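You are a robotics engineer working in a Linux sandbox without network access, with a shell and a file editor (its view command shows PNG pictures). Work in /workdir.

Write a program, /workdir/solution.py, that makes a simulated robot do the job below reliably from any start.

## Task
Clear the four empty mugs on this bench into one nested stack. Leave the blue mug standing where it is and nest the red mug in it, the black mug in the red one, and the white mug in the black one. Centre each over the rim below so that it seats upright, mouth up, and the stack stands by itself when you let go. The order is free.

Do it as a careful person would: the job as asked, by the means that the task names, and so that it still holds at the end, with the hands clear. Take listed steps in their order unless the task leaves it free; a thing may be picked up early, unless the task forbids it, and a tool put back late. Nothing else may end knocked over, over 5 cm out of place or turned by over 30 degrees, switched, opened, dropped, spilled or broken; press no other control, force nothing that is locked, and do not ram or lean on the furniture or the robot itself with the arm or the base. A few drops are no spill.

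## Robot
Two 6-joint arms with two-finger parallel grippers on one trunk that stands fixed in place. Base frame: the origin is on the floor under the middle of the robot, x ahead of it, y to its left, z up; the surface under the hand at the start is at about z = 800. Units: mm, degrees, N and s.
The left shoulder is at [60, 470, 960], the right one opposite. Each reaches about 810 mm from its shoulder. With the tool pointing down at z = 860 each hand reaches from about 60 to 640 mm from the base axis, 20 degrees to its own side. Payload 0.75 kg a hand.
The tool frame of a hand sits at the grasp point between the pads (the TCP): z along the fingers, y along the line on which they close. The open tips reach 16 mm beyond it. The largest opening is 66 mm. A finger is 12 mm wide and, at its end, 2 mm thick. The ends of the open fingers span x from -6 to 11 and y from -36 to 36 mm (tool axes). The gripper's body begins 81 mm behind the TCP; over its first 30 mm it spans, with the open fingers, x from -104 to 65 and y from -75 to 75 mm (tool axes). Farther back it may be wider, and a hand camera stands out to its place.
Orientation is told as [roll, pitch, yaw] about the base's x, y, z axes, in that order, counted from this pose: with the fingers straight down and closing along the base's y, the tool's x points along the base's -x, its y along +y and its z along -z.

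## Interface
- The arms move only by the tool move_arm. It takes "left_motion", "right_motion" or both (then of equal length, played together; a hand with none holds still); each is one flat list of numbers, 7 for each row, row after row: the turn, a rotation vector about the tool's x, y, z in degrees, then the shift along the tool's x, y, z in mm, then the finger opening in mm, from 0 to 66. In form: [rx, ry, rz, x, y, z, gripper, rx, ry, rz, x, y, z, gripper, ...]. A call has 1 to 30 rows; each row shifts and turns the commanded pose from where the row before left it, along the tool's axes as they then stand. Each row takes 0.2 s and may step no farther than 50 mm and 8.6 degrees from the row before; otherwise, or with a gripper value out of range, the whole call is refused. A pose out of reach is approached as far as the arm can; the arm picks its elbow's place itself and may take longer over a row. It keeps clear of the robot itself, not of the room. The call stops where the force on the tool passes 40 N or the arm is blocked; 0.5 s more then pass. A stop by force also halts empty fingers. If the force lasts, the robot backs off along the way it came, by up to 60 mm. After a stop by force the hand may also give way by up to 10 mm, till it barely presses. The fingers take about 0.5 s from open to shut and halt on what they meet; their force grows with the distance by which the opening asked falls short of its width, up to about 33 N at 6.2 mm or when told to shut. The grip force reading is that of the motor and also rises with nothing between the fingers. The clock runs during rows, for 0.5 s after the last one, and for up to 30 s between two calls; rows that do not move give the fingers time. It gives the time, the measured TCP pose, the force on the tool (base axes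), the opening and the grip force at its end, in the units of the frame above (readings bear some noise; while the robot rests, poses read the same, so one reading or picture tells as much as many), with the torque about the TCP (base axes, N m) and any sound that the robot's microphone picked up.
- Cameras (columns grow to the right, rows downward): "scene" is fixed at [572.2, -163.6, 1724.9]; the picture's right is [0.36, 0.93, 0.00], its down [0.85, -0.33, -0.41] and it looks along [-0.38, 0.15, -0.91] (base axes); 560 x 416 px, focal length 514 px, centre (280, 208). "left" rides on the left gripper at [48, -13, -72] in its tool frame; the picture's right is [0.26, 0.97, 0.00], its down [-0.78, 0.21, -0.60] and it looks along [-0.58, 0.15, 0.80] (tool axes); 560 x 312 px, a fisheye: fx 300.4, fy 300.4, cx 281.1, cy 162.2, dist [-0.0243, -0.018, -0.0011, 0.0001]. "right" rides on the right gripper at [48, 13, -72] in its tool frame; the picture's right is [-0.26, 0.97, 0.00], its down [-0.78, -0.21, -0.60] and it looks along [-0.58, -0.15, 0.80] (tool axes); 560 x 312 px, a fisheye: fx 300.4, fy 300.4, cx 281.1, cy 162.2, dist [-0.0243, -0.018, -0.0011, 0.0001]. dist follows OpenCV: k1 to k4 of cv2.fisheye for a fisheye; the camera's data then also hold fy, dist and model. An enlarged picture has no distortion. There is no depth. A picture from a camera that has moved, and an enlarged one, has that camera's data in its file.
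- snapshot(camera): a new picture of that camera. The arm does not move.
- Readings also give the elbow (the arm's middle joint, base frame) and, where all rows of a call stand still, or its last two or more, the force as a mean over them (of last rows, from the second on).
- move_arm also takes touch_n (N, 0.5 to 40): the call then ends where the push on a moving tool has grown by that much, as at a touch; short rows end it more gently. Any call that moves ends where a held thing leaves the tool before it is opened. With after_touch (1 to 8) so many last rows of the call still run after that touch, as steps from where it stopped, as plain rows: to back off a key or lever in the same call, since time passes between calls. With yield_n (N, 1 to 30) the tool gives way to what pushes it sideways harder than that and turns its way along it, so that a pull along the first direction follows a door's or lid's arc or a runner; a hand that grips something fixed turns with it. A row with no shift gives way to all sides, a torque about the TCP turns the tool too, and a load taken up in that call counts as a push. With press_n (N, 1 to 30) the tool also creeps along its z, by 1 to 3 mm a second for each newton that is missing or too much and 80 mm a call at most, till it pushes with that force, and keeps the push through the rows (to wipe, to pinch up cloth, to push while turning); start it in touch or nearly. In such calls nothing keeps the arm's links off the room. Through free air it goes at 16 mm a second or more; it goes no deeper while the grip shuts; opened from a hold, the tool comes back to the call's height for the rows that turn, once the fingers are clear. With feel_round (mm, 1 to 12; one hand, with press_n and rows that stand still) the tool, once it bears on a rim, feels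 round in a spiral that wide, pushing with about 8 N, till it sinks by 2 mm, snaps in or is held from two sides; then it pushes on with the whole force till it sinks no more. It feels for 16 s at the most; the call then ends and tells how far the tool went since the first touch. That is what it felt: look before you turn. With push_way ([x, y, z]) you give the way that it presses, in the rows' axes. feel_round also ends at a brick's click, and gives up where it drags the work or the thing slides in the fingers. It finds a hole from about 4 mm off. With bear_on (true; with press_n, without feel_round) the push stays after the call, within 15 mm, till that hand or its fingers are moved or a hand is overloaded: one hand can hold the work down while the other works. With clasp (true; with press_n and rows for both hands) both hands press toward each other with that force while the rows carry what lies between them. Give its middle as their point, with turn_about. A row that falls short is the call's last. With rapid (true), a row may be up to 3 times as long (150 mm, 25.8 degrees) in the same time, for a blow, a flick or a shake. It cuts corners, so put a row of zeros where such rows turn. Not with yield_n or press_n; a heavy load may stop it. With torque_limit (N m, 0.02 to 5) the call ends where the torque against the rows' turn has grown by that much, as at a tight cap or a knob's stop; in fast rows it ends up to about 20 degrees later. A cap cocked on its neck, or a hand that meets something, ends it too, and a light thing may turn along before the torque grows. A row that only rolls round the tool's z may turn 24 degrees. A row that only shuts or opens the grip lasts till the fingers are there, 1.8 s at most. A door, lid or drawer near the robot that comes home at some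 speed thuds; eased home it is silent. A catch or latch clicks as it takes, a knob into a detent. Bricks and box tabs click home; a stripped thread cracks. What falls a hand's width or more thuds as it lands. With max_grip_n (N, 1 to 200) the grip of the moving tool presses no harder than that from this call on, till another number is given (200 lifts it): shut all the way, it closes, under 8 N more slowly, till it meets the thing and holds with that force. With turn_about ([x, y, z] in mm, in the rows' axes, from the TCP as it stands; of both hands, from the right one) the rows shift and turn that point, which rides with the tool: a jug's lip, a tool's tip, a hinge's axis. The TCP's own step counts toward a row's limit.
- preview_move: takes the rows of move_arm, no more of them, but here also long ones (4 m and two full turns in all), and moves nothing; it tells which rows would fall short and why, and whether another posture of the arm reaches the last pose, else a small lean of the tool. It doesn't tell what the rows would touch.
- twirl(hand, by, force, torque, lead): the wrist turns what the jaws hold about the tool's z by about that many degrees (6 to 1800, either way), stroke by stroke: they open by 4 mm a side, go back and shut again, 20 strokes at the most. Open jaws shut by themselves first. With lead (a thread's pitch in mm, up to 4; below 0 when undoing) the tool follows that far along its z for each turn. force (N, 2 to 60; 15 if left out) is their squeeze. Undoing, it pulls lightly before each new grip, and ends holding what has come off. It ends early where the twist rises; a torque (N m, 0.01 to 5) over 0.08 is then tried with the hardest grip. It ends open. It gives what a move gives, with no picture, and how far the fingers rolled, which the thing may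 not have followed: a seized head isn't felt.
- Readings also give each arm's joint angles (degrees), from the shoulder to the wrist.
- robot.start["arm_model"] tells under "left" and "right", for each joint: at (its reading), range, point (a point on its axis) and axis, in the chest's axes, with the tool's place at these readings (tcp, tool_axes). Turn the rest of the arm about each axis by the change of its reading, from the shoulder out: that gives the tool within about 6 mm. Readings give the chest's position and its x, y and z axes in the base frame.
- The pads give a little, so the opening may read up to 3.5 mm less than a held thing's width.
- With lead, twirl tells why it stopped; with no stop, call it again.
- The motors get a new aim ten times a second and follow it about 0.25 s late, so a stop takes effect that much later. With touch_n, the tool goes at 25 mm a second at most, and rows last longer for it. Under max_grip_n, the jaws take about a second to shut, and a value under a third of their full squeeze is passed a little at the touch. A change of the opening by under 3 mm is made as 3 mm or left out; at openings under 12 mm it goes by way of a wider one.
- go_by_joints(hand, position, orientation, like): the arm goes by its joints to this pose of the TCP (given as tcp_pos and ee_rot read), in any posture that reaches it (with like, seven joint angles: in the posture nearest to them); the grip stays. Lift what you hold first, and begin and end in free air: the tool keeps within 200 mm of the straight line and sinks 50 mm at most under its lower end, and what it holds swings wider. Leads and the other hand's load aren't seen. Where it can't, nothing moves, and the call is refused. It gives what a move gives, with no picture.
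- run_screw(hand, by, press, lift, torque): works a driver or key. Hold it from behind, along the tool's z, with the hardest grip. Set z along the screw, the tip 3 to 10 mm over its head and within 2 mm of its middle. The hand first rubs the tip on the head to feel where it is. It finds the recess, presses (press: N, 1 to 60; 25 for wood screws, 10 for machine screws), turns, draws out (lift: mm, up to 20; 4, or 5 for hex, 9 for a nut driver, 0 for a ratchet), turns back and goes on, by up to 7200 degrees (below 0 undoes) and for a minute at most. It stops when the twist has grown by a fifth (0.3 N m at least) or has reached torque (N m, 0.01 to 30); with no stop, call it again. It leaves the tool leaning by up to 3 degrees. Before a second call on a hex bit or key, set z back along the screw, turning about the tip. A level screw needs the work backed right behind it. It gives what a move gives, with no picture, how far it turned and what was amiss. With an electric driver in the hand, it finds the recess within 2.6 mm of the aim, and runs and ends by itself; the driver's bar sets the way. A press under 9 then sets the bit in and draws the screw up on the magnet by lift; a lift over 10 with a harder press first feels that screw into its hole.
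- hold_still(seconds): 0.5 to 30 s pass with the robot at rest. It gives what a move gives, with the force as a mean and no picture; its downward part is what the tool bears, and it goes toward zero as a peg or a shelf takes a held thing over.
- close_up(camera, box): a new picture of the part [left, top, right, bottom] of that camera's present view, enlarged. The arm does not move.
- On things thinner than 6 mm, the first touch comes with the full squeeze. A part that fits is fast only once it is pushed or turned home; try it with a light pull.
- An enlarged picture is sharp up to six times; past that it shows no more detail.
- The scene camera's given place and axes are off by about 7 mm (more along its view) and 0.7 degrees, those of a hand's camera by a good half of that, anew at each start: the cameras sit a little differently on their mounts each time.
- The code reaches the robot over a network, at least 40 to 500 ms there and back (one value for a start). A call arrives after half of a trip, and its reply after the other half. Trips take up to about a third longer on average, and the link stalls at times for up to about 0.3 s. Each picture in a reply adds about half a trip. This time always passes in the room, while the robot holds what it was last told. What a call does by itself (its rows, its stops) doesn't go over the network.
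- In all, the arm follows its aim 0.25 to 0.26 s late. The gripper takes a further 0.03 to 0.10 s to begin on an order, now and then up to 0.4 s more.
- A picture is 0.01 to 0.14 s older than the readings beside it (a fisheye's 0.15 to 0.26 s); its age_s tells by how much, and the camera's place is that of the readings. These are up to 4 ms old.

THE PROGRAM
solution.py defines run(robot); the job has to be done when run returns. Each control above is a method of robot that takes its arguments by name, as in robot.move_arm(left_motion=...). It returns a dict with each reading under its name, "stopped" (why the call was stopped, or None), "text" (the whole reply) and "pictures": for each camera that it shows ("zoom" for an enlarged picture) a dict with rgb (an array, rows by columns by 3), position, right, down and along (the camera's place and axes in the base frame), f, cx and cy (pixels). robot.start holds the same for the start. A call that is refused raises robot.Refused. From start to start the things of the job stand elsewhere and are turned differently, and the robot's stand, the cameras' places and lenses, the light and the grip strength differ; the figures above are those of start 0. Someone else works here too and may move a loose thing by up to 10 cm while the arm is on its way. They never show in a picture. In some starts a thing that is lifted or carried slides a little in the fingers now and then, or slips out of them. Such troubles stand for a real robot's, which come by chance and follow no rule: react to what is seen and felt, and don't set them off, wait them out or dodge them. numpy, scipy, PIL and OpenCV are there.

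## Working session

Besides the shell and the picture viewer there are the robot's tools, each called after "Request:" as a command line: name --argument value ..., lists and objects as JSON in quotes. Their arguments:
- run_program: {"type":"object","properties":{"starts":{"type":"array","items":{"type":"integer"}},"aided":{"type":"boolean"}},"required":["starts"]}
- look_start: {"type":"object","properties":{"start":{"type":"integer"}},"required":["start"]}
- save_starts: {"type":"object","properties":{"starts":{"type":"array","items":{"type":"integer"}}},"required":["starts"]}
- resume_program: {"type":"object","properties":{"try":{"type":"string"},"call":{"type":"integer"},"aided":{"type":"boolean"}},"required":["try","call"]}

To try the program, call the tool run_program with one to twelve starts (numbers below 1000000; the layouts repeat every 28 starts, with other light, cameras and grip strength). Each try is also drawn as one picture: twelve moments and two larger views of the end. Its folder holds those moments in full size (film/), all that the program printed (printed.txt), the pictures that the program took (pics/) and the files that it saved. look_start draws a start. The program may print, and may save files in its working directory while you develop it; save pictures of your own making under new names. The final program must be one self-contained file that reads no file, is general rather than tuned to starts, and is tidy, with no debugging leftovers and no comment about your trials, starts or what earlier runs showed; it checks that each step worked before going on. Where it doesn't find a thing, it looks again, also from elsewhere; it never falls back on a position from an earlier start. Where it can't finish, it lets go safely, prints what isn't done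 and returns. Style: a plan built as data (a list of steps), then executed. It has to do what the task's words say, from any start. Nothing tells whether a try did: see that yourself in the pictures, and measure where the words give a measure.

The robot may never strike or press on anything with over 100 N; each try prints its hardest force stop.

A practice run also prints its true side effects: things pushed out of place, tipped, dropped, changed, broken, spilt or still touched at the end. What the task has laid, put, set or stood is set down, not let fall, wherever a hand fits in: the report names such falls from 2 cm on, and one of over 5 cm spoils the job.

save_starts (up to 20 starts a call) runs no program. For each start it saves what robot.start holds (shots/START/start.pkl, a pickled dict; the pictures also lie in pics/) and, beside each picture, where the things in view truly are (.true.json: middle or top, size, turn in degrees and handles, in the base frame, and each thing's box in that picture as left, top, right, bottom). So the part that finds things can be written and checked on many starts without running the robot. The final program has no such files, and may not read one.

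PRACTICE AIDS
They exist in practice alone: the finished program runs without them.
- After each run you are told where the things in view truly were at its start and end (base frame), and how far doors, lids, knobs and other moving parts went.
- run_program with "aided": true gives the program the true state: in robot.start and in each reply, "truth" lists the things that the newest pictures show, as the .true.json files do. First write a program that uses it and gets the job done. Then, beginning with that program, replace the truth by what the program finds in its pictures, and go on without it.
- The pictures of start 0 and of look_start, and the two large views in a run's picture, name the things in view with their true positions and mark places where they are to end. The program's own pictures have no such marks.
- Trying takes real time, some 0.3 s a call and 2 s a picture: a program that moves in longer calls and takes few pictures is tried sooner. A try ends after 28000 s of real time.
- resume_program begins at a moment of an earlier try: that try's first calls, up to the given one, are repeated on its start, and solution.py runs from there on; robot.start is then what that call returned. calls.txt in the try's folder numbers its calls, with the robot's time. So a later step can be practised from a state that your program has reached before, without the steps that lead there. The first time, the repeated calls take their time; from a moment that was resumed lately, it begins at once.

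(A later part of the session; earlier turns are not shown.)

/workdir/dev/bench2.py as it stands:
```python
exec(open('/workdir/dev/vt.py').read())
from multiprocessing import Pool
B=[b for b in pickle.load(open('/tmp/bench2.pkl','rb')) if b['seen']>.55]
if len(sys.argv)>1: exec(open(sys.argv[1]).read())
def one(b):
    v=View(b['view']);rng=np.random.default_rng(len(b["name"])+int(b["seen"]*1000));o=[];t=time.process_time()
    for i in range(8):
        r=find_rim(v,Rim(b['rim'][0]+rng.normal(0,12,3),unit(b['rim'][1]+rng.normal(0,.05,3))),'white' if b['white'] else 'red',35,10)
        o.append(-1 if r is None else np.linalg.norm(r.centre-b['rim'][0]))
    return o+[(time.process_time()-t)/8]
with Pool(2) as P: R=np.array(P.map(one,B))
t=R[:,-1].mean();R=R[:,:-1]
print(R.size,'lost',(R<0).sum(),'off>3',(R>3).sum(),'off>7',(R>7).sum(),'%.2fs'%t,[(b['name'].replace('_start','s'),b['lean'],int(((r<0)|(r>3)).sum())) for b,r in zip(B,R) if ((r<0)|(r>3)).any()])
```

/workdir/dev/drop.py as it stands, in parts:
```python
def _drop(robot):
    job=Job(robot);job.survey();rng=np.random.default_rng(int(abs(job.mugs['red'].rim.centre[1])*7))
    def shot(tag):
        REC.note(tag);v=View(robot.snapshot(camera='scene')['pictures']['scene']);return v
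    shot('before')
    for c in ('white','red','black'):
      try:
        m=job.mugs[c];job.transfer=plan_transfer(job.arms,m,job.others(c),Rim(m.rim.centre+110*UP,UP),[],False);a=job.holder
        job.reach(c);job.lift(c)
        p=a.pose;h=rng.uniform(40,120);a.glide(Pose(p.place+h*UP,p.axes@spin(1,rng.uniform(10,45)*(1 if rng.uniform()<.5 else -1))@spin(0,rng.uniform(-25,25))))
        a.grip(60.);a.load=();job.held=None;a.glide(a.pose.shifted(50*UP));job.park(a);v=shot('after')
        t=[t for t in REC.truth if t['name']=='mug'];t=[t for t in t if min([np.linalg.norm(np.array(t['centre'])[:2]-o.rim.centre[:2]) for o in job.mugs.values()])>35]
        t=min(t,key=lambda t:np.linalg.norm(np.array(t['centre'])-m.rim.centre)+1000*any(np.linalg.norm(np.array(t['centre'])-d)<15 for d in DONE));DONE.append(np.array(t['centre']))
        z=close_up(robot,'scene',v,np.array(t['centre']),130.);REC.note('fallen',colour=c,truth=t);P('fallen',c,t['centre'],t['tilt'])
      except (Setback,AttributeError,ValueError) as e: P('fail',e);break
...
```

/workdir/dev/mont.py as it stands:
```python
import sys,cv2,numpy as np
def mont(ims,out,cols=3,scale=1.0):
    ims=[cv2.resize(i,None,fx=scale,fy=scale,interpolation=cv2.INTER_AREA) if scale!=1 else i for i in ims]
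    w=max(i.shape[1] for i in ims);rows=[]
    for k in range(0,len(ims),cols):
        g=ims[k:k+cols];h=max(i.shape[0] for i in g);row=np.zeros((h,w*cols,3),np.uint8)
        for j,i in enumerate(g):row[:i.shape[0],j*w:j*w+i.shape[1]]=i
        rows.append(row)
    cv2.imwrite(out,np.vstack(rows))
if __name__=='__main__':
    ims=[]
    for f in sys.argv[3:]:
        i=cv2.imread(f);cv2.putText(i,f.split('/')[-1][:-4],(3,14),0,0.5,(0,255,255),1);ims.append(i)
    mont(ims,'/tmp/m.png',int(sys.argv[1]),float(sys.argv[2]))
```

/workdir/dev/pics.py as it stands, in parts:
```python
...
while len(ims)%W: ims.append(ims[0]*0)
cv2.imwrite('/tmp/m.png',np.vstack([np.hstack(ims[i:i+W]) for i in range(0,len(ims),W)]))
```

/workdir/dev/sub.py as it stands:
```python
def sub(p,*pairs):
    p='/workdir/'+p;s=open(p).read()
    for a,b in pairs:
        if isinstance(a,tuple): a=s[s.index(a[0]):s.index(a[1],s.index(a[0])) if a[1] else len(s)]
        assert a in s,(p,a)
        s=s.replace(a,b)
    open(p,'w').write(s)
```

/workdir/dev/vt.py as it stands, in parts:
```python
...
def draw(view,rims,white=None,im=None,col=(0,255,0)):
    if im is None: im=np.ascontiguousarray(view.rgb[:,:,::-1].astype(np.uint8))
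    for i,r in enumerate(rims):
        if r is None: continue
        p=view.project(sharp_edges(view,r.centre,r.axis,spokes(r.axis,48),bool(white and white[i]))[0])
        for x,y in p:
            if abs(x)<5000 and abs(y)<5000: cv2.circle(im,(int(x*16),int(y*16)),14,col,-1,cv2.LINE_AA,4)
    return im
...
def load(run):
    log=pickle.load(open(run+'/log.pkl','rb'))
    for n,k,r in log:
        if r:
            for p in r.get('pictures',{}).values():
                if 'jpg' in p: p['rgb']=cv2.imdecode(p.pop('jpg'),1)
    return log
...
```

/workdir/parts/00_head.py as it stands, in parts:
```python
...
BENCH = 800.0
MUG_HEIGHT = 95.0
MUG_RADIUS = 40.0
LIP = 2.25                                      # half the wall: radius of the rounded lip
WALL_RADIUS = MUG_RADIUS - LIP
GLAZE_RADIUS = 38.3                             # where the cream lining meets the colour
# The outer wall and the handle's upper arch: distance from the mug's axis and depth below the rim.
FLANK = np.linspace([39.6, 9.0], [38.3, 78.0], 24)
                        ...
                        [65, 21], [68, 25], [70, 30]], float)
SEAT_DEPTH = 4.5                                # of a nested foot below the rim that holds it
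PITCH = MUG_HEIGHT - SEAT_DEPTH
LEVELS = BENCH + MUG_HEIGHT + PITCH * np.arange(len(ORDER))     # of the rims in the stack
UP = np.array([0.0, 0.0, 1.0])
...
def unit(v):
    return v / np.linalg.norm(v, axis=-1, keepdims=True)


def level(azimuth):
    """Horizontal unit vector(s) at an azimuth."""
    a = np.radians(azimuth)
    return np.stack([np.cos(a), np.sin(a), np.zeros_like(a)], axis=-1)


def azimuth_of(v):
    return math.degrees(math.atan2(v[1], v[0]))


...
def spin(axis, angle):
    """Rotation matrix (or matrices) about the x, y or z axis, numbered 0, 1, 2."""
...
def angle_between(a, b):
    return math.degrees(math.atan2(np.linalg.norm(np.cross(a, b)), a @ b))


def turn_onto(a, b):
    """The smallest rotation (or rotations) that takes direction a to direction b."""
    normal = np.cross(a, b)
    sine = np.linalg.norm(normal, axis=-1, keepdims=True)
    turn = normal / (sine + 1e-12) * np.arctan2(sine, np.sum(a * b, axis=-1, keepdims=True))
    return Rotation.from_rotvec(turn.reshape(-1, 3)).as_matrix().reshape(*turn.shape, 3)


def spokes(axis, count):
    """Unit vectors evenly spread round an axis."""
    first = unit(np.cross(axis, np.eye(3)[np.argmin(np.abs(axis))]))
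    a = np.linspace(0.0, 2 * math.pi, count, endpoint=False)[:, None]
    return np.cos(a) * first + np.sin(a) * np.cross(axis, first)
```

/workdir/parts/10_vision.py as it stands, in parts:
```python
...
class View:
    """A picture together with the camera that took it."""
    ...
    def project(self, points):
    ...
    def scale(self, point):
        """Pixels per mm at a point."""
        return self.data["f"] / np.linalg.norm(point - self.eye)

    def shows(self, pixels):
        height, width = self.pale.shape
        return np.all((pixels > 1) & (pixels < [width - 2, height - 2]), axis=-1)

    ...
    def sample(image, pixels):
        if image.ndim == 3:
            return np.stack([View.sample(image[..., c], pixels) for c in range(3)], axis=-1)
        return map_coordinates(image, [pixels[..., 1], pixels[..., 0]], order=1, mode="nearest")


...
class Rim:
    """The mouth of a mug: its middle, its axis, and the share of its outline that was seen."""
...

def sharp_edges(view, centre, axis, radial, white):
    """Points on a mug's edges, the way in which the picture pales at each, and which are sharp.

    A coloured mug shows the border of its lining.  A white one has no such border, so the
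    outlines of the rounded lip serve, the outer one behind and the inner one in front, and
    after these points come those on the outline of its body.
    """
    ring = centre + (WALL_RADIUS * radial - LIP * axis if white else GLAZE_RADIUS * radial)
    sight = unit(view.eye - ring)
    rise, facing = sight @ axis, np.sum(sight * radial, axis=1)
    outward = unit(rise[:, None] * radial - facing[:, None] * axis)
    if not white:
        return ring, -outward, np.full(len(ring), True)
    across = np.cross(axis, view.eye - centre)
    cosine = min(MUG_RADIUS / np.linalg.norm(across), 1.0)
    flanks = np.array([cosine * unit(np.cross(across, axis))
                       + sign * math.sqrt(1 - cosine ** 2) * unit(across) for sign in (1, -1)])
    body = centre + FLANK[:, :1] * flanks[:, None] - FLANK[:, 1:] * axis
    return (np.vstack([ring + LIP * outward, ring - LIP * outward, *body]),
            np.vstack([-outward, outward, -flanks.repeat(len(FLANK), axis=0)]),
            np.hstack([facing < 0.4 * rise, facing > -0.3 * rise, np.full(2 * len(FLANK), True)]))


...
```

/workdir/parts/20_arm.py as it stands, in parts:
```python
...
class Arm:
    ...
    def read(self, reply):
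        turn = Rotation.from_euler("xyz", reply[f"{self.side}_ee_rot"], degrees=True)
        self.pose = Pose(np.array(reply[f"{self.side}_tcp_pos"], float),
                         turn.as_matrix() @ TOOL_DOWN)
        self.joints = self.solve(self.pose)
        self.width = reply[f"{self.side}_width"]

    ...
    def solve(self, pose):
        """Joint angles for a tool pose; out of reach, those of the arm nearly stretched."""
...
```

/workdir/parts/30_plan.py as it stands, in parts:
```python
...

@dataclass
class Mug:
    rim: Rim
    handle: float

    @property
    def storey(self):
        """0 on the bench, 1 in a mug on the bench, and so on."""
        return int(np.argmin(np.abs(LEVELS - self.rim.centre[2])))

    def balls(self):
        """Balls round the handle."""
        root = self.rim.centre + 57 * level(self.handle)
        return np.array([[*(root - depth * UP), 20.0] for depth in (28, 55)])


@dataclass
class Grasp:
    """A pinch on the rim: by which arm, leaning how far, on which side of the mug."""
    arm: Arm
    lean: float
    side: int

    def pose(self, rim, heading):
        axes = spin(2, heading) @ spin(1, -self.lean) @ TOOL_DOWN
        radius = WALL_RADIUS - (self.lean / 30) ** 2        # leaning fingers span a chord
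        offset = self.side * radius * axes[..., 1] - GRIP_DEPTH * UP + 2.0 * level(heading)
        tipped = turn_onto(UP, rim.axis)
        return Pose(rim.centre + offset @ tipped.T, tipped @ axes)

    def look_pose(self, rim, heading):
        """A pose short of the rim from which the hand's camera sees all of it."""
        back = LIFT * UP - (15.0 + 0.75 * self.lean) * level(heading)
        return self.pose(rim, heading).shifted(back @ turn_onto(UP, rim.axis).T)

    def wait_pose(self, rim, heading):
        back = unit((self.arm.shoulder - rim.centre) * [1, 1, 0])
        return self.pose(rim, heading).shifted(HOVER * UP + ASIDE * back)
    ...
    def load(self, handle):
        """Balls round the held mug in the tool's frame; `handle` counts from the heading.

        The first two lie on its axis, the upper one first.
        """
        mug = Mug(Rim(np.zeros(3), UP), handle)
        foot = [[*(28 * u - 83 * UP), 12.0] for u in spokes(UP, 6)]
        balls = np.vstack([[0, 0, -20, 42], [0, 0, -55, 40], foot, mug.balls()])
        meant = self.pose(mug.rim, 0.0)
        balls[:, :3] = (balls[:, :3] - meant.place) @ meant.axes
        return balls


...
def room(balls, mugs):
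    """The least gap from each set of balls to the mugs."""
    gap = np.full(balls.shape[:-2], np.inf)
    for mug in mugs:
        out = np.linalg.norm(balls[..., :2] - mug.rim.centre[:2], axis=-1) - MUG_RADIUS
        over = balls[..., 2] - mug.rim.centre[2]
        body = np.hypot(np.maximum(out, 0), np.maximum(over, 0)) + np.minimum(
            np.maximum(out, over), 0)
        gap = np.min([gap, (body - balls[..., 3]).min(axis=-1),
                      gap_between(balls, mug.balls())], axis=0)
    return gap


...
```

Request:
run_program --starts '[12,13,14,17,18,19]' --aided true

```text
start 12: the program ran to its end; ended at 99 s after 56 calls; force stops 0; side effects: mug2 tipped; mug4 tipped; picture: runs/015_start12/film.png
truly, at the start (base frame, mm): mug middle [458.0, 137.0, 847.0], turned 4.0 degrees; mug middle [286.0, -70.0, 847.0], turned -161.0 degrees; mug middle [447.0, -60.0, 847.0], turned -121.0 degrees; mug middle [403.0, -250.0, 847.0], turned -24.0 degrees; blue second plug middle [552.0, 208.0, 807.0], turned 0.0 degrees; rehearsal cassette middle [557.0, -150.0, 805.0], turned -89.0 degrees; blue patch lead middle [590.0, 63.0, 804.0]; session bench purple drawer middle [406.0, 20.0, 678.0], slid to 0.0 (shut 0.0, open 340.0); old drive middle [607.0, -310.0, 873.0], turned -90.0 degrees
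truly, at the end (base frame, mm): mug middle [430.0, 108.0, 847.0], turned 1.0 degrees; mug middle [286.0, -60.0, 847.0], turned -162.0 degrees; mug middle [308.0, -150.0, 831.0], turned -5.0 degrees; mug middle [458.0, -356.0, 831.0], turned 22.0 degrees; red foam windscreen middle [552.0, -425.0, 835.0]
truly, parts that move: session bench purple drawer slides from 0 (shut) to 340 (open) mm: 0 at the start, 0 to 0 on the way, 0 at the end; session bench grey drawer slides from 0 (shut) to 340 (open) mm: 0 at the start, 0 to 0 on the way, 0 at the end; television remote mute button slides from 0 (shut) to 3 (open) mm: -0 at the start, -0 to -0 on the way, -0 at the end; television remote source button slides from 0 (shut) to 3 (open) mm: -0 at the start, -0 to -0 on the way, -0 at the end; television remote power button slides from 0 (shut) to 3 (open) mm: -0 at the start, -0 to -0 on the way, -0 at the end; lead tester test button slides from 0 (shut) to 3 (open) mm: -0 at the start, -0 to -0 on the way, -0 at the end; lead tester power switch turns from 0 (shut) to 50 (open) degrees: -0 at the start, -0 to -0 on the way, -0 at the end

start 13: the program ran to its end; ended at 88 s after 54 calls; force stops 0; side effects: mug0 tipped; mug2 tipped; mug2 is still touched; picture: runs/015_start13/film.png
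truly, at the start (base frame, mm): mug middle [430.0, 219.0, 847.0], turned 141.0 degrees; mug middle [320.0, -28.0, 847.0], turned 15.0 degrees; mug middle [475.0, -12.0, 847.0], turned -75.0 degrees; mug middle [276.0, -183.0, 847.0], turned 109.0 degrees; rehearsal cassette middle [557.0, -150.0, 805.0], turned -89.0 degrees; blue second plug middle [552.0, 208.0, 807.0], turned 0.0 degrees; old drive middle [607.0, -310.0, 873.0], turned -90.0 degrees; session bench purple drawer middle [406.0, 20.0, 678.0], slid to 0.0 (shut 0.0, open 340.0)
truly, at the end (base frame, mm): mug middle [347.0, 292.0, 831.0], turned -165.0 degrees; mug middle [320.0, -28.0, 847.0], turned 15.0 degrees; mug middle [504.0, 47.0, 847.0], turned -89.0 degrees; mug middle [220.0, -70.0, 819.0], turned -150.0 degrees; blue patch lead middle [590.0, 63.0, 804.0]; blue second plug middle [552.0, 208.0, 807.0], turned 0.0 degrees; rehearsal cassette middle [557.0, -150.0, 805.0], turned -89.0 degrees; blue first plug middle [627.0, 218.0, 807.0], turned 0.0 degrees; session bench purple drawer middle [406.0, 20.0, 678.0], slid to 0.0 (shut 0.0, open 340.0); red patch lead middle [720.0, 64.0, 804.0]; red second plug middle [682.0, 208.0, 807.0], turned 0.0 degrees; blank cassette middle [647.0, -160.0, 805.0], turned -86.0 degrees; demo cassette middle [737.0, -150.0, 805.0], turned -89.0 degrees; red first plug middle [757.0, 218.0, 807.0], turned 0.0 degrees; lead tester test button middle [823.0, 90.0, 862.0], slid to -0.0 (shut 0.0, open 3.0); old drive middle [607.0, -310.0, 873.0], turned -90.0 degrees
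truly, parts that move: session bench purple drawer slides from 0 (shut) to 340 (open) mm: 0 at the start, 0 to 0 on the way, 0 at the end; television remote mute button slides from 0 (shut) to 3 (open) mm: -0 at the start, -0 to -0 on the way, -0 at the end; session bench grey drawer slides from 0 (shut) to 340 (open) mm: 0 at the start, 0 to 0 on the way, 0 at the end; lead tester test button slides from 0 (shut) to 3 (open) mm: -0 at the start, -0 to -0 on the way, -0 at the end; headphone amplifier power switch turns from 0 (shut) to 50 (open) degrees: -0 at the start, -0 to -0 on the way, -0 at the end; preamp power switch turns from 0 (shut) to 50 (open) degrees: -0 at the start, -0 to -0 on the way, -0 at the end; lead tester power switch turns from 0 (shut) to 50 (open) degrees: -0 at the start, -0 to -0 on the way, -0 at the end

start 14: the program ran to its end; ended at 116 s after 64 calls; force stops 0; side effects: mug0 tipped; mug2 tipped; mug4 tipped; picture: runs/015_start14/film.png
truly, at the start (base frame, mm): mug middle [432.0, 232.0, 847.0], turned -13.0 degrees; mug middle [287.0, -59.0, 847.0], turned 15.0 degrees; mug middle [473.0, -66.0, 847.0], turned -5.0 degrees; mug middle [364.0, -292.0, 847.0], turned -118.0 degrees; rehearsal cassette middle [557.0, -200.0, 805.0], turned -89.0 degrees; blue second plug middle [552.0, 158.0, 807.0], turned 0.0 degrees; old drive middle [607.0, -360.0, 873.0], turned -90.0 degrees; blue patch lead middle [590.0, 13.0, 804.0]; blank cassette middle [647.0, -210.0, 805.0], turned -86.0 degrees; session bench purple drawer middle [406.0, -30.0, 678.0], slid to 0.0 (shut 0.0, open 340.0)
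truly, at the end (base frame, mm): mug middle [506.0, 361.0, 832.0], turned -35.0 degrees; mug middle [287.0, -59.0, 847.0], turned 15.0 degrees; mug middle [490.0, -194.0, 831.0], turned -1.0 degrees; mug middle [370.0, -411.0, 831.0], turned -172.0 degrees; red foam windscreen middle [552.0, -475.0, 835.0]
truly, parts that move: session bench purple drawer slides from 0 (shut) to 340 (open) mm: 0 at the start, 0 to 0 on the way, 0 at the end; session bench grey drawer slides from 0 (shut) to 340 (open) mm: 0 at the start, 0 to 0 on the way, 0 at the end; television remote mute button slides from 0 (shut) to 3 (open) mm: -0 at the start, -0 to -0 on the way, -0 at the end; session bench black drawer slides from 0 (shut) to 340 (open) mm: 0 at the start, 0 to 0 on the way, 0 at the end; lead tester test button slides from 0 (shut) to 3 (open) mm: -0 at the start, -0 to -0 on the way, -0 at the end

start 17: the program ran to its end; ended at 32 s after 20 calls; force stops 0; side effects: none; picture: runs/015_start17/film.png
truly, at the start (base frame, mm): mug middle [420.0, 232.0, 847.0], turned 169.0 degrees; mug middle [304.0, -72.0, 847.0], turned 87.0 degrees; mug middle [454.0, 86.0, 847.0], turned 135.0 degrees; mug middle [398.0, -216.0, 847.0], turned 33.0 degrees; blue second plug middle [552.0, 158.0, 807.0], turned 0.0 degrees; rehearsal cassette middle [557.0, -200.0, 805.0], turned -89.0 degrees; session bench purple drawer middle [406.0, -30.0, 678.0], slid to 0.0 (shut 0.0, open 340.0); blue patch lead middle [590.0, 13.0, 804.0]
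truly, at the end (base frame, mm): mug middle [420.0, 232.0, 847.0], turned 169.0 degrees; mug middle [304.0, -72.0, 847.0], turned 87.0 degrees; mug middle [454.0, 86.0, 847.0], turned 135.0 degrees; mug middle [383.0, -277.0, 848.0], turned 42.0 degrees; rehearsal cassette middle [557.0, -200.0, 805.0], turned -89.0 degrees; old drive middle [607.0, -360.0, 873.0], turned -90.0 degrees; red foam windscreen middle [552.0, -475.0, 835.0]; blank cassette middle [647.0, -210.0, 805.0], turned -86.0 degrees; backup drive middle [677.0, -360.0, 873.0], turned -90.0 degrees; session bench purple drawer middle [406.0, -30.0, 678.0], slid to 0.0 (shut 0.0, open 340.0); egg shaker middle [657.0, -480.0, 828.0], turned 0.0 degrees; blue patch lead middle [590.0, 13.0, 804.0]; session drive middle [747.0, -360.0, 873.0], turned -90.0 degrees; demo cassette middle [737.0, -200.0, 805.0], turned -89.0 degrees; television remote mute button middle [587.0, -584.0, 824.0], slid to -0.0 (shut 0.0, open 3.0); session bench grey drawer middle [406.0, -567.0, 678.0], slid to 0.0 (shut 0.0, open 340.0)
truly, parts that move: session bench purple drawer slides from 0 (shut) to 340 (open) mm: 0 at the start, 0 to 0 on the way, 0 at the end; session bench grey drawer slides from 0 (shut) to 340 (open) mm: 0 at the start, 0 to 0 on the way, 0 at the end; television remote mute button slides from 0 (shut) to 3 (open) mm: -0 at the start, -0 to -0 on the way, -0 at the end

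start 18: the program ran to its end; ended at 139 s after 71 calls; force stops 2, the hardest at 40 N; side effects: mug0 tipped; mug2 tipped; mug4 tipped; picture: runs/015_start18/film.png
truly, at the start (base frame, mm): mug middle [297.0, 82.0, 847.0], turned 173.0 degrees; mug middle [356.0, -66.0, 847.0], turned -80.0 degrees; mug middle [476.0, 6.0, 847.0], turned -84.0 degrees; mug middle [354.0, -235.0, 847.0], turned 154.0 degrees; rehearsal cassette middle [557.0, -200.0, 805.0], turned -89.0 degrees; blue second plug middle [552.0, 158.0, 807.0], turned 0.0 degrees; old drive middle [607.0, -360.0, 873.0], turned -90.0 degrees; blue patch lead middle [590.0, 13.0, 804.0]; blank cassette middle [647.0, -210.0, 805.0], turned -86.0 degrees; session bench purple drawer middle [406.0, -30.0, 678.0], slid to 0.0 (shut 0.0, open 340.0); blue first plug middle [627.0, 168.0, 807.0], turned 0.0 degrees
truly, at the end (base frame, mm): mug middle [229.0, 168.0, 828.0], turned -122.0 degrees; mug middle [357.0, -59.0, 847.0], turned -77.0 degrees; mug middle [466.0, 76.0, 831.0], turned -111.0 degrees; mug middle [337.0, -159.0, 844.0], turned 149.0 degrees; red foam windscreen middle [552.0, -475.0, 835.0]; green preamp end plug middle [537.0, 552.0, 810.0], turned 0.0 degrees
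truly, parts that move: session bench purple drawer slides from 0 (shut) to 340 (open) mm: 0 at the start, 0 to 0 on the way, 0 at the end; session bench grey drawer slides from 0 (shut) to 340 (open) mm: 0 at the start, 0 to 0 on the way, 0 at the end; cassette record key slides from 0 (shut) to 3 (open) mm: -0 at the start, -0 to -0 on the way, -0 at the end; lead tester power switch turns from 0 (shut) to 50 (open) degrees: -0 at the start, -0 to -0 on the way, -0 at the end; lead tester test button slides from 0 (shut) to 3 (open) mm: -0 at the start, -0 to -0 on the way, -0 at the end

start 19: the program ran to its end; ended at 83 s after 56 calls; force stops 0; side effects: mug4 tipped; picture: runs/015_start19/film.png
truly, at the start (base frame, mm): mug middle [401.0, 261.0, 847.0], turned 33.0 degrees; mug middle [322.0, -14.0, 847.0], turned 56.0 degrees; mug middle [471.0, -14.0, 847.0], turned -71.0 degrees; mug middle [416.0, -155.0, 847.0], turned 9.0 degrees; blue second plug middle [552.0, 158.0, 807.0], turned 0.0 degrees; rehearsal cassette middle [557.0, -200.0, 805.0], turned -89.0 degrees; blue first plug middle [627.0, 168.0, 807.0], turned 0.0 degrees; blue patch lead middle [590.0, 13.0, 804.0]; session bench purple drawer middle [406.0, -30.0, 678.0], slid to 0.0 (shut 0.0, open 340.0); microphone lead middle [589.0, 381.0, 805.0]
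truly, at the end (base frame, mm): mug middle [374.0, 231.0, 847.0], turned 24.0 degrees; mug middle [322.0, -14.0, 847.0], turned 56.0 degrees; mug middle [484.0, -57.0, 831.0], turned -42.0 degrees; mug middle [376.0, -121.0, 847.0], turned 11.0 degrees; blue patch lead middle [590.0, 13.0, 804.0]; blue second plug middle [552.0, 158.0, 807.0], turned 0.0 degrees; blue first plug middle [627.0, 168.0, 807.0], turned 0.0 degrees; red patch lead middle [720.0, 14.0, 804.0]; red second plug middle [682.0, 158.0, 807.0], turned 0.0 degrees; rehearsal cassette middle [557.0, -200.0, 805.0], turned -89.0 degrees; session bench purple drawer middle [406.0, -30.0, 678.0], slid to 0.0 (shut 0.0, open 340.0); blank cassette middle [647.0, -210.0, 805.0], turned -86.0 degrees; red first plug middle [757.0, 168.0, 807.0], turned 0.0 degrees; lead tester test button middle [823.0, 40.0, 862.0], slid to -0.0 (shut 0.0, open 3.0); demo cassette middle [737.0, -200.0, 805.0], turned -89.0 degrees; lead tester power switch middle [815.0, -180.0, 850.0], turned to -0.0 degrees (shut 0.0, open 50.0)
truly, parts that move: session bench purple drawer slides from 0 (shut) to 340 (open) mm: 0 at the start, 0 to 0 on the way, 0 at the end; session bench black drawer slides from 0 (shut) to 340 (open) mm: 0 at the start, 0 to 0 on the way, 0 at the end; green microphone end plug release tab turns from 0 (shut) to 9 (open) degrees: -0 at the start, -0 to -0 on the way, -0 at the end; lead tester test button slides from 0 (shut) to 3 (open) mm: -0 at the start, -0 to -0 on the way, -0 at the end; lead tester power switch turns from 0 (shut) to 50 (open) degrees: -0 at the start, -0 to -0 on the way, -0 at the end
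```

```bash
cd /workdir
grep -h "fail\|poised\|down" runs/015_*/dbg.txt | awk '{printf "%s %.1f; ", $3, $4} /fail/{print}' | cut -c1-400; cat > /tmp/g3.py <<'E'
exec(open('/workdir/dev/vt.py').read())
out=[]
for run in sorted(glob.glob('/workdir/runs/015_*')):
    log=load(run);last=None;before=None;now=None
    for name,k,r in log[1:]:
        if name=='snapshot' and k['camera']=='scene': before,now=now,r['pictures']['scene']
        if name=='close_up': last=r['pictures']['zoom']
        if name=='note:fallen': out.append(dict(name=run[-2:],before=before,now=now,zoom=last,**k))
pickle.dump(out,open('/tmp/fallen.pkl','wb'));ims=[]
for o in out:
    im=cv2.resize(o['zoom']['rgb'][:,:,::-1],(270,270),interpolation=cv2.INTER_AREA);im=(255*(im/255.)**.7).astype(np.uint8)
    cv2.putText(im,'%s %s t%d'%(o['name'],o['colour'],o['truth']['tilt']),(3,14),0,.5,(0,255,0));ims.append(im)
while len(ims)%5: ims.append(ims[0]*0)
cv2.imwrite('/tmp/m.png',np.vstack([np.hstack(ims[i:i+5]) for i in range(0,len(ims),5)]))
E
python3 /tmp/g3.py
```

```text
poised 1.4; down 1.1; poised 1.7; down 1.4; poised 3.1; down 1.2; poised 1.5; down 0.3; poised 1.6; down 1.6; poised 0.8; down 1.5; fail 0.0;  54  87.7 fail the left arm was stopped (stopped in row 7 (left hand): the held thing left the tool; the commanded pose is now the measured one)
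poised 1.4; down 0.8; poised 3.3; down 1.7; poised 0.5; down 1.5; poised 0.8; down 1.7; fail 0.0;  20  31.5 fail the right arm was stopped (stopped in row 10 (right hand): the held thing left the tool; the commanded pose is now the measured one)
poised 1.9; down 1.7; poised 0.8; down 0.8; poised 1.2; down 1.3; poised 1.5; down 1.7; poised 1.4; down 1.1; poised 1.5; down 1.7; fail 0.0;  56  83.3 fail the left arm was stopped (stopped in row 7 (left hand): the held thing left the tool; the commanded pose is now the measured one)
```

View /tmp/m.png

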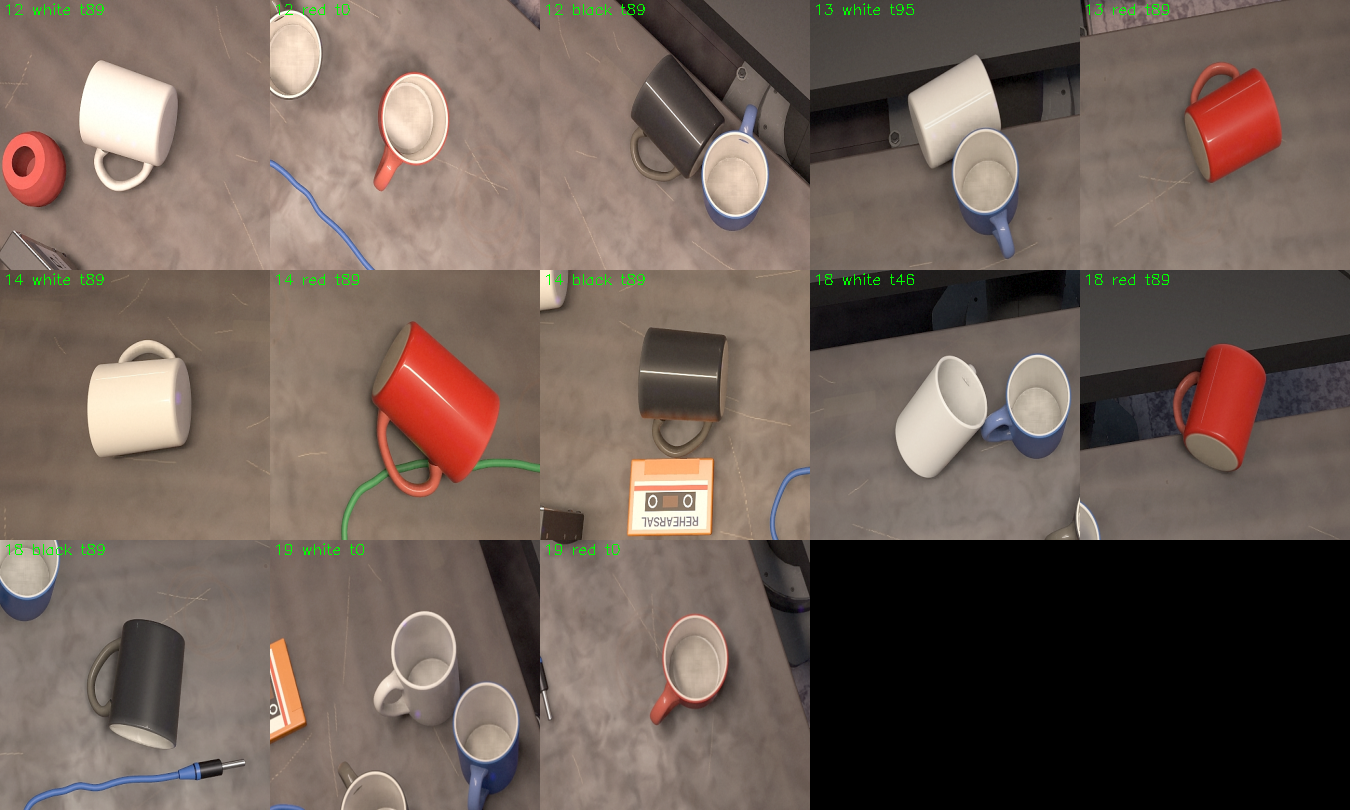

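```bash
cd /workdir; cat > /tmp/e.py <<'E'
exec(open('/workdir/dev/sub.py').read())
sub('parts/00_head.py',(("# The outer wall and the handle","SEAT_DEPTH = "),'''# The outer wall and the handle's middle line: distance from the mug's axis, depth below the rim.
FLANK = np.linspace([39.6, 9.0], [38.3, 78.0], 24)
HANDLE_ARCH = np.array([[47, 13], [50, 12.5], [53, 13], [56, 14], [59, 15.5], [62, 18],
                        [65, 21], [68, 25], [70, 30]], float)
HANDLE_LOOP = np.array([[40, 15], *HANDLE_ARCH, [72, 40], [70, 51], [64, 61], [55, 69], [40, 73]])
# How a fallen mug rests: its tilt, the height of its middle, its handle's turn from underneath.
RESTS = ((90.0, 39.0, 65.0), (90.0, 39.0, -65.0), (43.0, 60.0, 0.0))
'''))
sub('parts/30_plan.py',(("@dataclass\nclass Mug:","@dataclass\nclass Grasp"),""))
sub('parts/10_vision.py',("def sharp_edges",'''@dataclass
class Mug:
    """A mug's rim, and the azimuth that its handle has when the mug is stood upright."""
    rim: Rim
    handle: float

    @classmethod
    def fallen(cls, place, azimuth, rest):
        """A mug with its middle over a place, tipped toward an azimuth in one of the RESTS."""
        tilt, height, roll = rest
        axis = spin(2, azimuth) @ spin(1, tilt) @ UP
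        middle = np.array([*place[:2], BENCH + height])
        return cls(Rim(middle + MUG_HEIGHT / 2 * axis, axis), azimuth + roll)

    @property
    def middle(self):
        return (self.rim.centre + self.rim.foot) / 2

    @property
    def tilt(self):
        return angle_between(self.rim.axis, UP)

    @property
    def storey(self):
        """0 on the bench, 1 in a mug on the bench, and so on."""
        return int(np.argmin(np.abs(LEVELS - self.rim.centre[2])))

    def on_handle(self, points):
        """Points in the handle's plane, given as distance from the axis and depth."""
        out = turn_onto(UP, self.rim.axis) @ level(self.handle)
        return self.rim.centre + np.asarray(points) @ [out, -self.rim.axis]

    def handle_balls(self):
        return np.array([[*point, 20.0] for point in self.on_handle([(57, 28), (57, 55)])])


def sharp_edges'''))
sub('parts/30_plan.py',("mug.balls()","mug.handle_balls()"),
(("        out = np.linalg.norm(balls[..., :2]","        body = np.hypot"),'''        local = (balls[..., :3] - mug.middle) @ turn_onto(UP, mug.rim.axis)
        out = np.linalg.norm(local[..., :2], axis=-1) - MUG_RADIUS
        over = np.abs(local[..., 2]) - MUG_HEIGHT / 2
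'''))
open('/workdir/parts/17_fallen.py','w').write('''def edge_field(image):
    """Edges as vectors of twice their angle, so that dark-to-pale and pale-to-dark are alike."""
    down, right = np.gradient(np.atleast_3d(cv2.GaussianBlur(image, (0, 0), 0.8)), axis=(0, 1))
    return np.dstack([(right ** 2 - down ** 2).sum(axis=2), (2 * right * down).sum(axis=2)])


def silhouette(view, mug, shrink):
    """The edge field of a mug's outline in the shrunken picture, and its top left corner."""
    radial = spokes(mug.rim.axis, 24)
    body = np.vstack([mug.rim.centre + MUG_RADIUS * radial, mug.rim.foot + FLANK[-1, 0] * radial])
    body, handle = ((view.project(points) + 0.5) * shrink
                    for points in (body, mug.on_handle(HANDLE_LOOP)))
    corner = np.vstack([body, handle]).min(axis=0).astype(int) - 6
    size = np.vstack([body, handle]).max(axis=0).astype(int) + 7 - corner
    body, handle = (np.int32(4 * (pixels - corner)) for pixels in (body, handle))
    mask = np.zeros(4 * size[::-1], np.float32)
    cv2.fillConvexPoly(mask, cv2.convexHull(body), 1.0)
    cv2.polylines(mask, [handle], False, 1.0, round(36 * shrink * view.scale(mug.middle)))
    field = edge_field(cv2.resize(mask, size, interpolation=cv2.INTER_AREA))
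    return field / np.linalg.norm(field, axis=2).sum(), corner


def match_fallen(view, place, spread, azimuths):
    """The fallen mug near a place whose outline fits the picture best; `seen` tells how well."""
    place = np.array([*place[:2], BENCH + MUG_RADIUS])
    shrink = min(0.6 / view.scale(place), 1.0)
    field = edge_field(cv2.resize(np.sqrt(view.rgb), None, fx=shrink, fy=shrink,
                                  interpolation=cv2.INTER_AREA))
    field /= np.linalg.norm(field, axis=2, keepdims=True) + 0.03
    to_pixels = (view.project(place + np.eye(3)[:2]) - view.project(place)) * shrink
    span, pad = int(spread * np.abs(to_pixels).max()) + 1, 200
    field = np.pad(field, ((pad, pad), (pad, pad), (0, 0)))
    best = None
    for azimuth, rest in itertools.product(azimuths, RESTS):
        outline, corner = silhouette(view, Mug.fallen(place, azimuth, rest), shrink)
        (left, top), (height, width) = corner + pad - span, outline.shape[:2]
        window = field[top:top + height + 2 * span, left:left + width + 2 * span]
        _, fit, _, at = cv2.minMaxLoc(cv2.matchTemplate(window, outline, cv2.TM_CCORR))
        if best is None or fit > best.rim.seen:
            best = Mug.fallen(place[:2] + np.linalg.solve(to_pixels.T, np.subtract(at, span)),
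                              azimuth, rest)
            best.rim.seen = fit
    return best


def fallen_guesses(view):
    """The best fitting fallen mug on each patch of the bench, the clearest first."""
    patches = [np.array([x, y, BENCH]) for x in range(260, 600, 140) for y in range(-420, 421, 140)]
    guesses = [match_fallen(view, patch, 75.0, np.arange(0, 360, 12))
               for patch in patches if view.shows(view.project(patch))]
    return sorted(guesses, key=lambda mug: -mug.rim.seen)


def body_colour(view, mug):
    """The colour of a fallen mug, judged against the bench round it."""
    near_side = unit(np.cross(mug.rim.axis, np.cross(view.eye - mug.middle, mug.rim.axis)))
    body = mug.middle + MUG_RADIUS * near_side + 15 * spokes(near_side, 24)
    glaze, bench = (np.median(view.sample(view.rgb, view.project(points)), axis=0) + 1.0
                    for points in (body, mug.middle + 80 * spokes(UP, 48)))
    red, green, blue = glaze / bench
    if red > 1.7 * green:
        return "red"
    if blue > 1.6 * red:
        return "blue"
    return "white" if green > 1.1 else "black"


''')
E
python3 /tmp/e.py; cat > /tmp/g4.py <<'E'
exec(open('/workdir/dev/vt.py').read())
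F=pickle.load(open('/tmp/fallen.pkl','rb'));ims=[]
for o in F:
    v=View(o['now']);z=View(o['zoom']);t=time.time();G=fallen_guesses(v);tc=np.array(o['truth']['centre']);t=time.time()-t
    k=[i for i,g in enumerate(G) if np.linalg.norm((g.middle-tc)[:2])<45]
    s='%s %s t%d %.1fs '%(o['name'],o['colour'],o['truth']['tilt'],t)+' '.join('%s%.2f'%('*' if i in k else '',g.rim.seen) for i,g in enumerate(G[:6]))
    if k and o['truth']['tilt']>20:
        g=G[k[0]];a=azimuth_of(g.rim.axis);m=match_fallen(z,g.middle,20.,a+np.arange(-12,13,2));m2=match_fallen(z,g.middle,20.,a+180+np.arange(-12,13,2))
        s+=' | zoom %.2f flip %.2f'%(m.rim.seen,m2.rim.seen);m=max(m,m2,key=lambda m:m.rim.seen);s+=' %s tilt%d'%(body_colour(z,m),m.tilt)
        im=draw(z,[m.rim]);im=(255*(im/255.)**.7).astype(np.uint8)
        for x,y in z.project(m.on_handle(HANDLE_LOOP)): cv2.circle(im,(int(x),int(y)),2,(0,255,255),-1)
        c=z.project(m.middle).astype(int);r=int(95*z.scale(m.middle));im=np.pad(im,((r,r),(r,r),(0,0)))[c[1]:c[1]+2*r,c[0]:c[0]+2*r]
        ims.append(cv2.resize(im,(280,280),interpolation=cv2.INTER_AREA))
    print(s)
while len(ims)%5: ims.append(ims[0]*0)
cv2.imwrite('/tmp/m.png',np.vstack([np.hstack(ims[i:i+5]) for i in range(0,len(ims),5)]))
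E
python3 /tmp/g4.py
```

```text
12 white t89 5.9s 0.67 *0.64 0.57 0.55 0.51 0.51 | zoom 0.87 flip 0.76 white tilt90
12 red t0 5.1s 0.67 0.64 *0.55 0.52 0.52 0.50
12 black t89 3.9s 0.67 0.65 *0.63 0.58 0.56 0.49 | zoom 0.75 flip 0.65 black tilt90
13 white t95 4.4s 0.65 *0.57 0.55 0.54 0.53 0.53 | zoom 0.59 flip 0.59 white tilt90
13 red t89 5.9s *0.82 *0.81 0.64 0.57 0.54 0.53 | zoom 0.89 flip 0.78 red tilt90
14 white t89 6.4s *0.84 0.65 0.52 0.52 0.47 0.46 | zoom 0.93 flip 0.82 white tilt90
14 red t89 5.8s 0.84 *0.75 0.66 0.51 *0.48 0.46 | zoom 0.81 flip 0.73 red tilt90
14 black t89 6.5s 0.83 0.74 *0.67 0.65 *0.56 0.48 | zoom 0.79 flip 0.68 black tilt90
18 white t46 7.3s *0.72 0.69 0.52 0.52 0.47 0.41 | zoom 0.71 flip 0.53 white tilt43
18 red t89 5.4s 0.72 *0.64 0.53 0.52 0.47 0.44 | zoom 0.69 flip 0.72 red tilt90
18 black t89 5.7s 0.71 0.65 *0.59 0.53 0.52 *0.51 | zoom 0.77 flip 0.59 black tilt90
19 white t0 5.0s 0.67 0.63 0.60 0.57 *0.55 0.54
19 red t0 4.6s 0.67 0.62 0.61 0.59 *0.55 0.54
```

View /tmp/m.png

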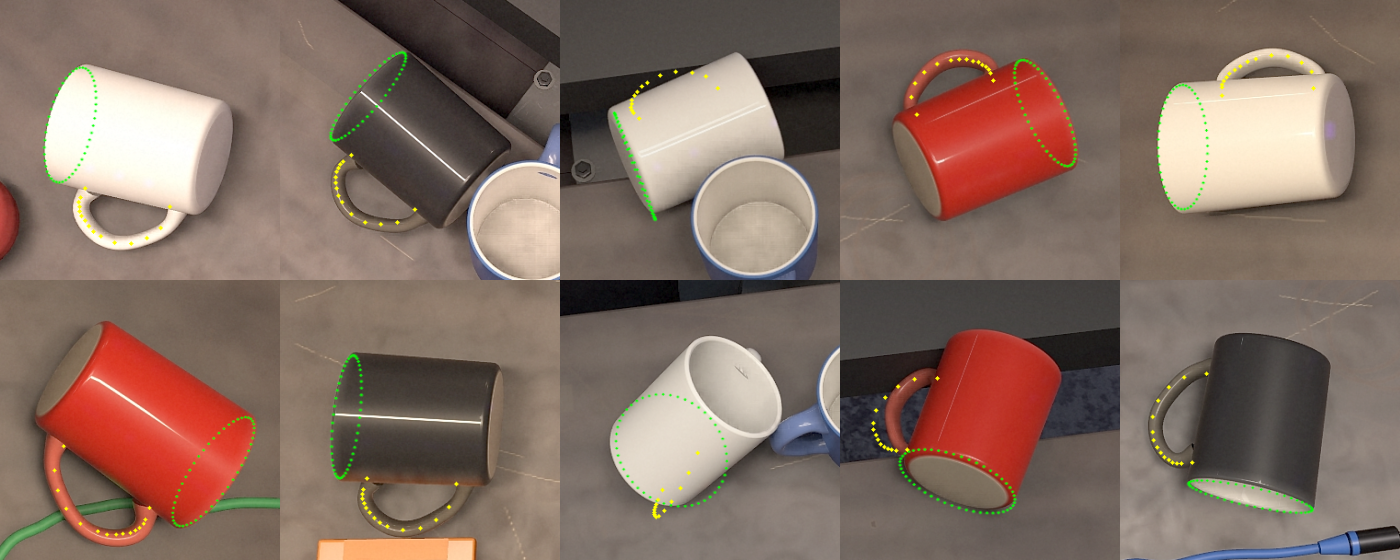

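```bash
cd /workdir; cat > /tmp/e.py <<'E'
exec(open('/workdir/dev/sub.py').read())
sub('parts/00_head.py',("[72, 40], [70, 51], [64, 61], [55, 69], [40, 73]])","[73, 40], [72, 51], [66, 63], [56, 71], [40, 75]])"),
("GLAZE_RADIUS = 38.3 ","FOOT_RADIUS = 34.5\nGLAZE_RADIUS = 38.3 "))
sub('parts/17_fallen.py',(("def silhouette","def match_fallen"),'''def drawing(view, mug, shrink):
    """The edge field of a mug's outline and near end in a shrunken picture, and its corner."""
    rim, radial = mug.rim, spokes(mug.rim.axis, 24)
    mouth, sole = rim.centre + GLAZE_RADIUS * radial, rim.foot + FOOT_RADIUS * radial
    body = np.vstack([rim.centre - LIP * rim.axis + MUG_RADIUS * radial, mouth, sole,
                      rim.foot + 5 * rim.axis + FLANK[-1, 0] * radial])
    end = mouth if rim.axis @ (view.eye - mug.middle) > 0 else sole
    parts = [(view.project(part) + 0.5) * shrink for part in (body, end, mug.on_handle(HANDLE_LOOP))]
    corner = np.vstack(parts).min(axis=0).astype(int) - 6
    size = np.vstack(parts).max(axis=0).astype(int) + 7 - corner
    body, end, handle = (np.int32(4 * (part - corner)) for part in parts)
    mask = np.zeros(4 * size[::-1], np.float32)
    cv2.fillConvexPoly(mask, cv2.convexHull(body), 1.0)
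    cv2.polylines(mask, [handle], False, 1.0, round(36 * shrink * view.scale(mug.middle)))
    cv2.fillConvexPoly(mask, cv2.convexHull(end), 2.0)
    field = edge_field(cv2.resize(mask, size, interpolation=cv2.INTER_AREA))
    field /= np.linalg.norm(field, axis=2, keepdims=True) + 0.1
    return field / np.linalg.norm(field, axis=2).sum(), corner


'''),("= silhouette(view","= drawing(view"))
E
python3 /tmp/e.py; python3 /tmp/g4.py
```

```text
12 white t89 5.8s *0.61 0.60 0.57 0.57 0.56 0.56 | zoom 0.87 flip 0.72 white tilt90
12 red t0 5.9s 0.60 0.58 0.57 0.56 0.54 *0.53
12 black t89 6.1s *0.62 0.60 0.57 0.57 0.56 0.52 | zoom 0.70 flip 0.64 black tilt90
13 white t95 6.9s *0.61 0.58 0.55 0.55 *0.53 0.52 | zoom 0.61 flip 0.60 white tilt90
13 red t89 6.9s *0.76 *0.74 0.60 0.58 0.55 0.53 | zoom 0.86 flip 0.71 red tilt90
14 white t89 6.8s *0.83 0.66 0.64 0.58 0.57 0.54 | zoom 0.91 flip 0.77 white tilt90
14 red t89 7.2s 0.83 *0.70 0.66 0.64 0.57 0.53 | zoom 0.80 flip 0.69 red tilt90
14 black t89 6.8s 0.82 0.70 0.67 *0.66 0.64 *0.58 | zoom 0.76 flip 0.67 black tilt90
18 white t46 7.5s *0.68 0.64 0.61 0.60 0.44 0.42 | zoom 0.83 flip 0.47 white tilt43
18 red t89 7.5s 0.68 *0.63 0.62 0.59 0.43 0.40 | zoom 0.72 flip 0.68 red tilt90
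18 black t89 7.6s 0.68 0.63 0.61 0.60 *0.54 *0.44 | zoom 0.78 flip 0.62 black tilt90
19 white t0 6.2s 0.66 0.63 0.61 *0.60 0.59 0.57
19 red t0 6.3s 0.64 0.63 0.61 0.59 0.58 0.57
```

```bash
cd /workdir; cat > /tmp/e.py <<'E'
exec(open('/workdir/dev/sub.py').read())
sub('parts/17_fallen.py',(("def edge_field","def drawing"),'''def edge_field(image, faint):
    """Edges as vectors of twice their angle, so that either side may be the paler, and strength."""
    down, right = np.gradient(np.atleast_3d(cv2.GaussianBlur(image, (0, 0), 0.8)), axis=(0, 1))
    field = np.dstack([part.sum(axis=2) for part in (right ** 2 - down ** 2, 2 * right * down,
                                                     right ** 2 + down ** 2)])
    return field / (field[..., 2:] + faint)


'''),
(("    field = edge_field(cv2.resize(mask","def match_fallen"),'''    mask = cv2.resize(mask, size, interpolation=cv2.INTER_AREA)
    field = edge_field(mask, 0.1)
    smooth = cv2.erode(np.float32(np.abs(mask - 1) < 0.01), np.ones((7, 7)))
    field[..., :2] /= field[..., 2].sum()
    field[..., 2] = -0.6 * smooth / (smooth.sum() + 1)
    return field, corner


'''),
("interpolation=cv2.INTER_AREA))\n    field /= np.linalg.norm(field, axis=2, keepdims=True) + 0.03\n","interpolation=cv2.INTER_AREA), 0.06)\n"),
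('''"""The edge field of a mug's outline and near end in a shrunken picture, and its corner."""''','''"""A pattern for a mug's outline, near end and smooth side in a picture, and its corner."""'''))
E
python3 /tmp/e.py; python3 /tmp/g4.py; sed -i 's/INTER_AREA), 0.06)/INTER_AREA), 0.15)/' parts/17_fallen.py; python3 /tmp/g4.py
```

```text
12 white t89 7.3s *0.45 0.37 0.25 0.23 0.19 0.13 | zoom 0.73 flip 0.58 white tilt90
12 red t0 7.4s 0.45 0.39 0.28 0.23 0.20 0.14
12 black t89 7.1s 0.45 0.38 0.23 0.23 *0.22 0.13 | zoom 0.36 flip 0.30 black tilt90
13 white t95 8.1s 0.37 *0.26 0.24 0.22 0.22 0.18 | zoom 0.31 flip 0.30 white tilt90
13 red t89 8.8s 0.37 *0.29 *0.27 0.23 0.22 0.21 | zoom 0.47 flip 0.33 red tilt90
14 white t89 10.1s *0.69 0.47 0.43 0.43 0.37 0.25 | zoom 0.75 flip 0.60 white tilt90
14 red t89 10.2s 0.69 0.45 0.43 0.41 *0.26 0.25 | zoom 0.44 flip 0.34 red tilt90
14 black t89 9.1s 0.69 0.46 0.43 0.42 0.32 *0.28 | zoom 0.40 flip 0.31 black tilt90
18 white t46 9.4s *0.49 0.46 0.45 0.44 *0.32 0.25 | zoom 0.65 flip 0.11 white tilt43
18 red t89 9.8s 0.48 0.46 0.44 *0.34 0.32 0.22 | zoom 0.49 flip 0.46 red tilt90
18 black t89 10.5s 0.48 0.45 0.45 0.34 0.32 *0.23 | zoom 0.53 flip 0.36 black tilt90
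19 white t0 8.5s 0.53 0.53 0.52 0.45 0.41 0.32
19 red t0 8.7s 0.53 0.51 0.49 0.45 0.39 0.32
12 white t89 7.6s *0.47 0.40 0.30 0.27 0.25 0.18 | zoom 0.74 flip 0.59 white tilt90
12 red t0 8.3s 0.47 0.41 0.32 0.27 0.26 0.19
12 black t89 6.5s 0.47 0.40 0.28 0.27 *0.26 0.18 | zoom 0.38 flip 0.32 black tilt90
13 white t95 7.0s 0.37 *0.34 0.27 0.26 *0.24 0.22 | zoom 0.38 flip 0.37 white tilt90
13 red t89 8.1s 0.37 *0.32 0.32 *0.31 0.25 0.25 | zoom 0.51 flip 0.36 red tilt90
14 white t89 10.1s *0.71 0.52 0.47 0.43 0.41 0.28 | zoom 0.78 flip 0.62 white tilt90
14 red t89 10.5s 0.71 0.51 0.46 0.41 *0.29 0.27 | zoom 0.48 flip 0.37 red tilt90
14 black t89 10.4s 0.70 0.51 0.48 0.41 *0.30 0.29 | zoom 0.39 flip 0.31 black tilt90
18 white t46 8.1s *0.49 0.48 0.48 0.47 *0.35 0.27 | zoom 0.66 flip 0.19 white tilt43
18 red t89 9.5s 0.49 0.48 0.48 *0.38 0.34 0.23 | zoom 0.52 flip 0.47 red tilt90
18 black t89 10.1s 0.48 0.48 0.48 0.38 0.35 *0.28 | zoom 0.57 flip 0.41 black tilt90
19 white t0 6.1s 0.57 *0.53 0.53 0.46 0.40 0.38
19 red t0 6.0s 0.57 0.51 0.51 0.45 0.41 0.38
```

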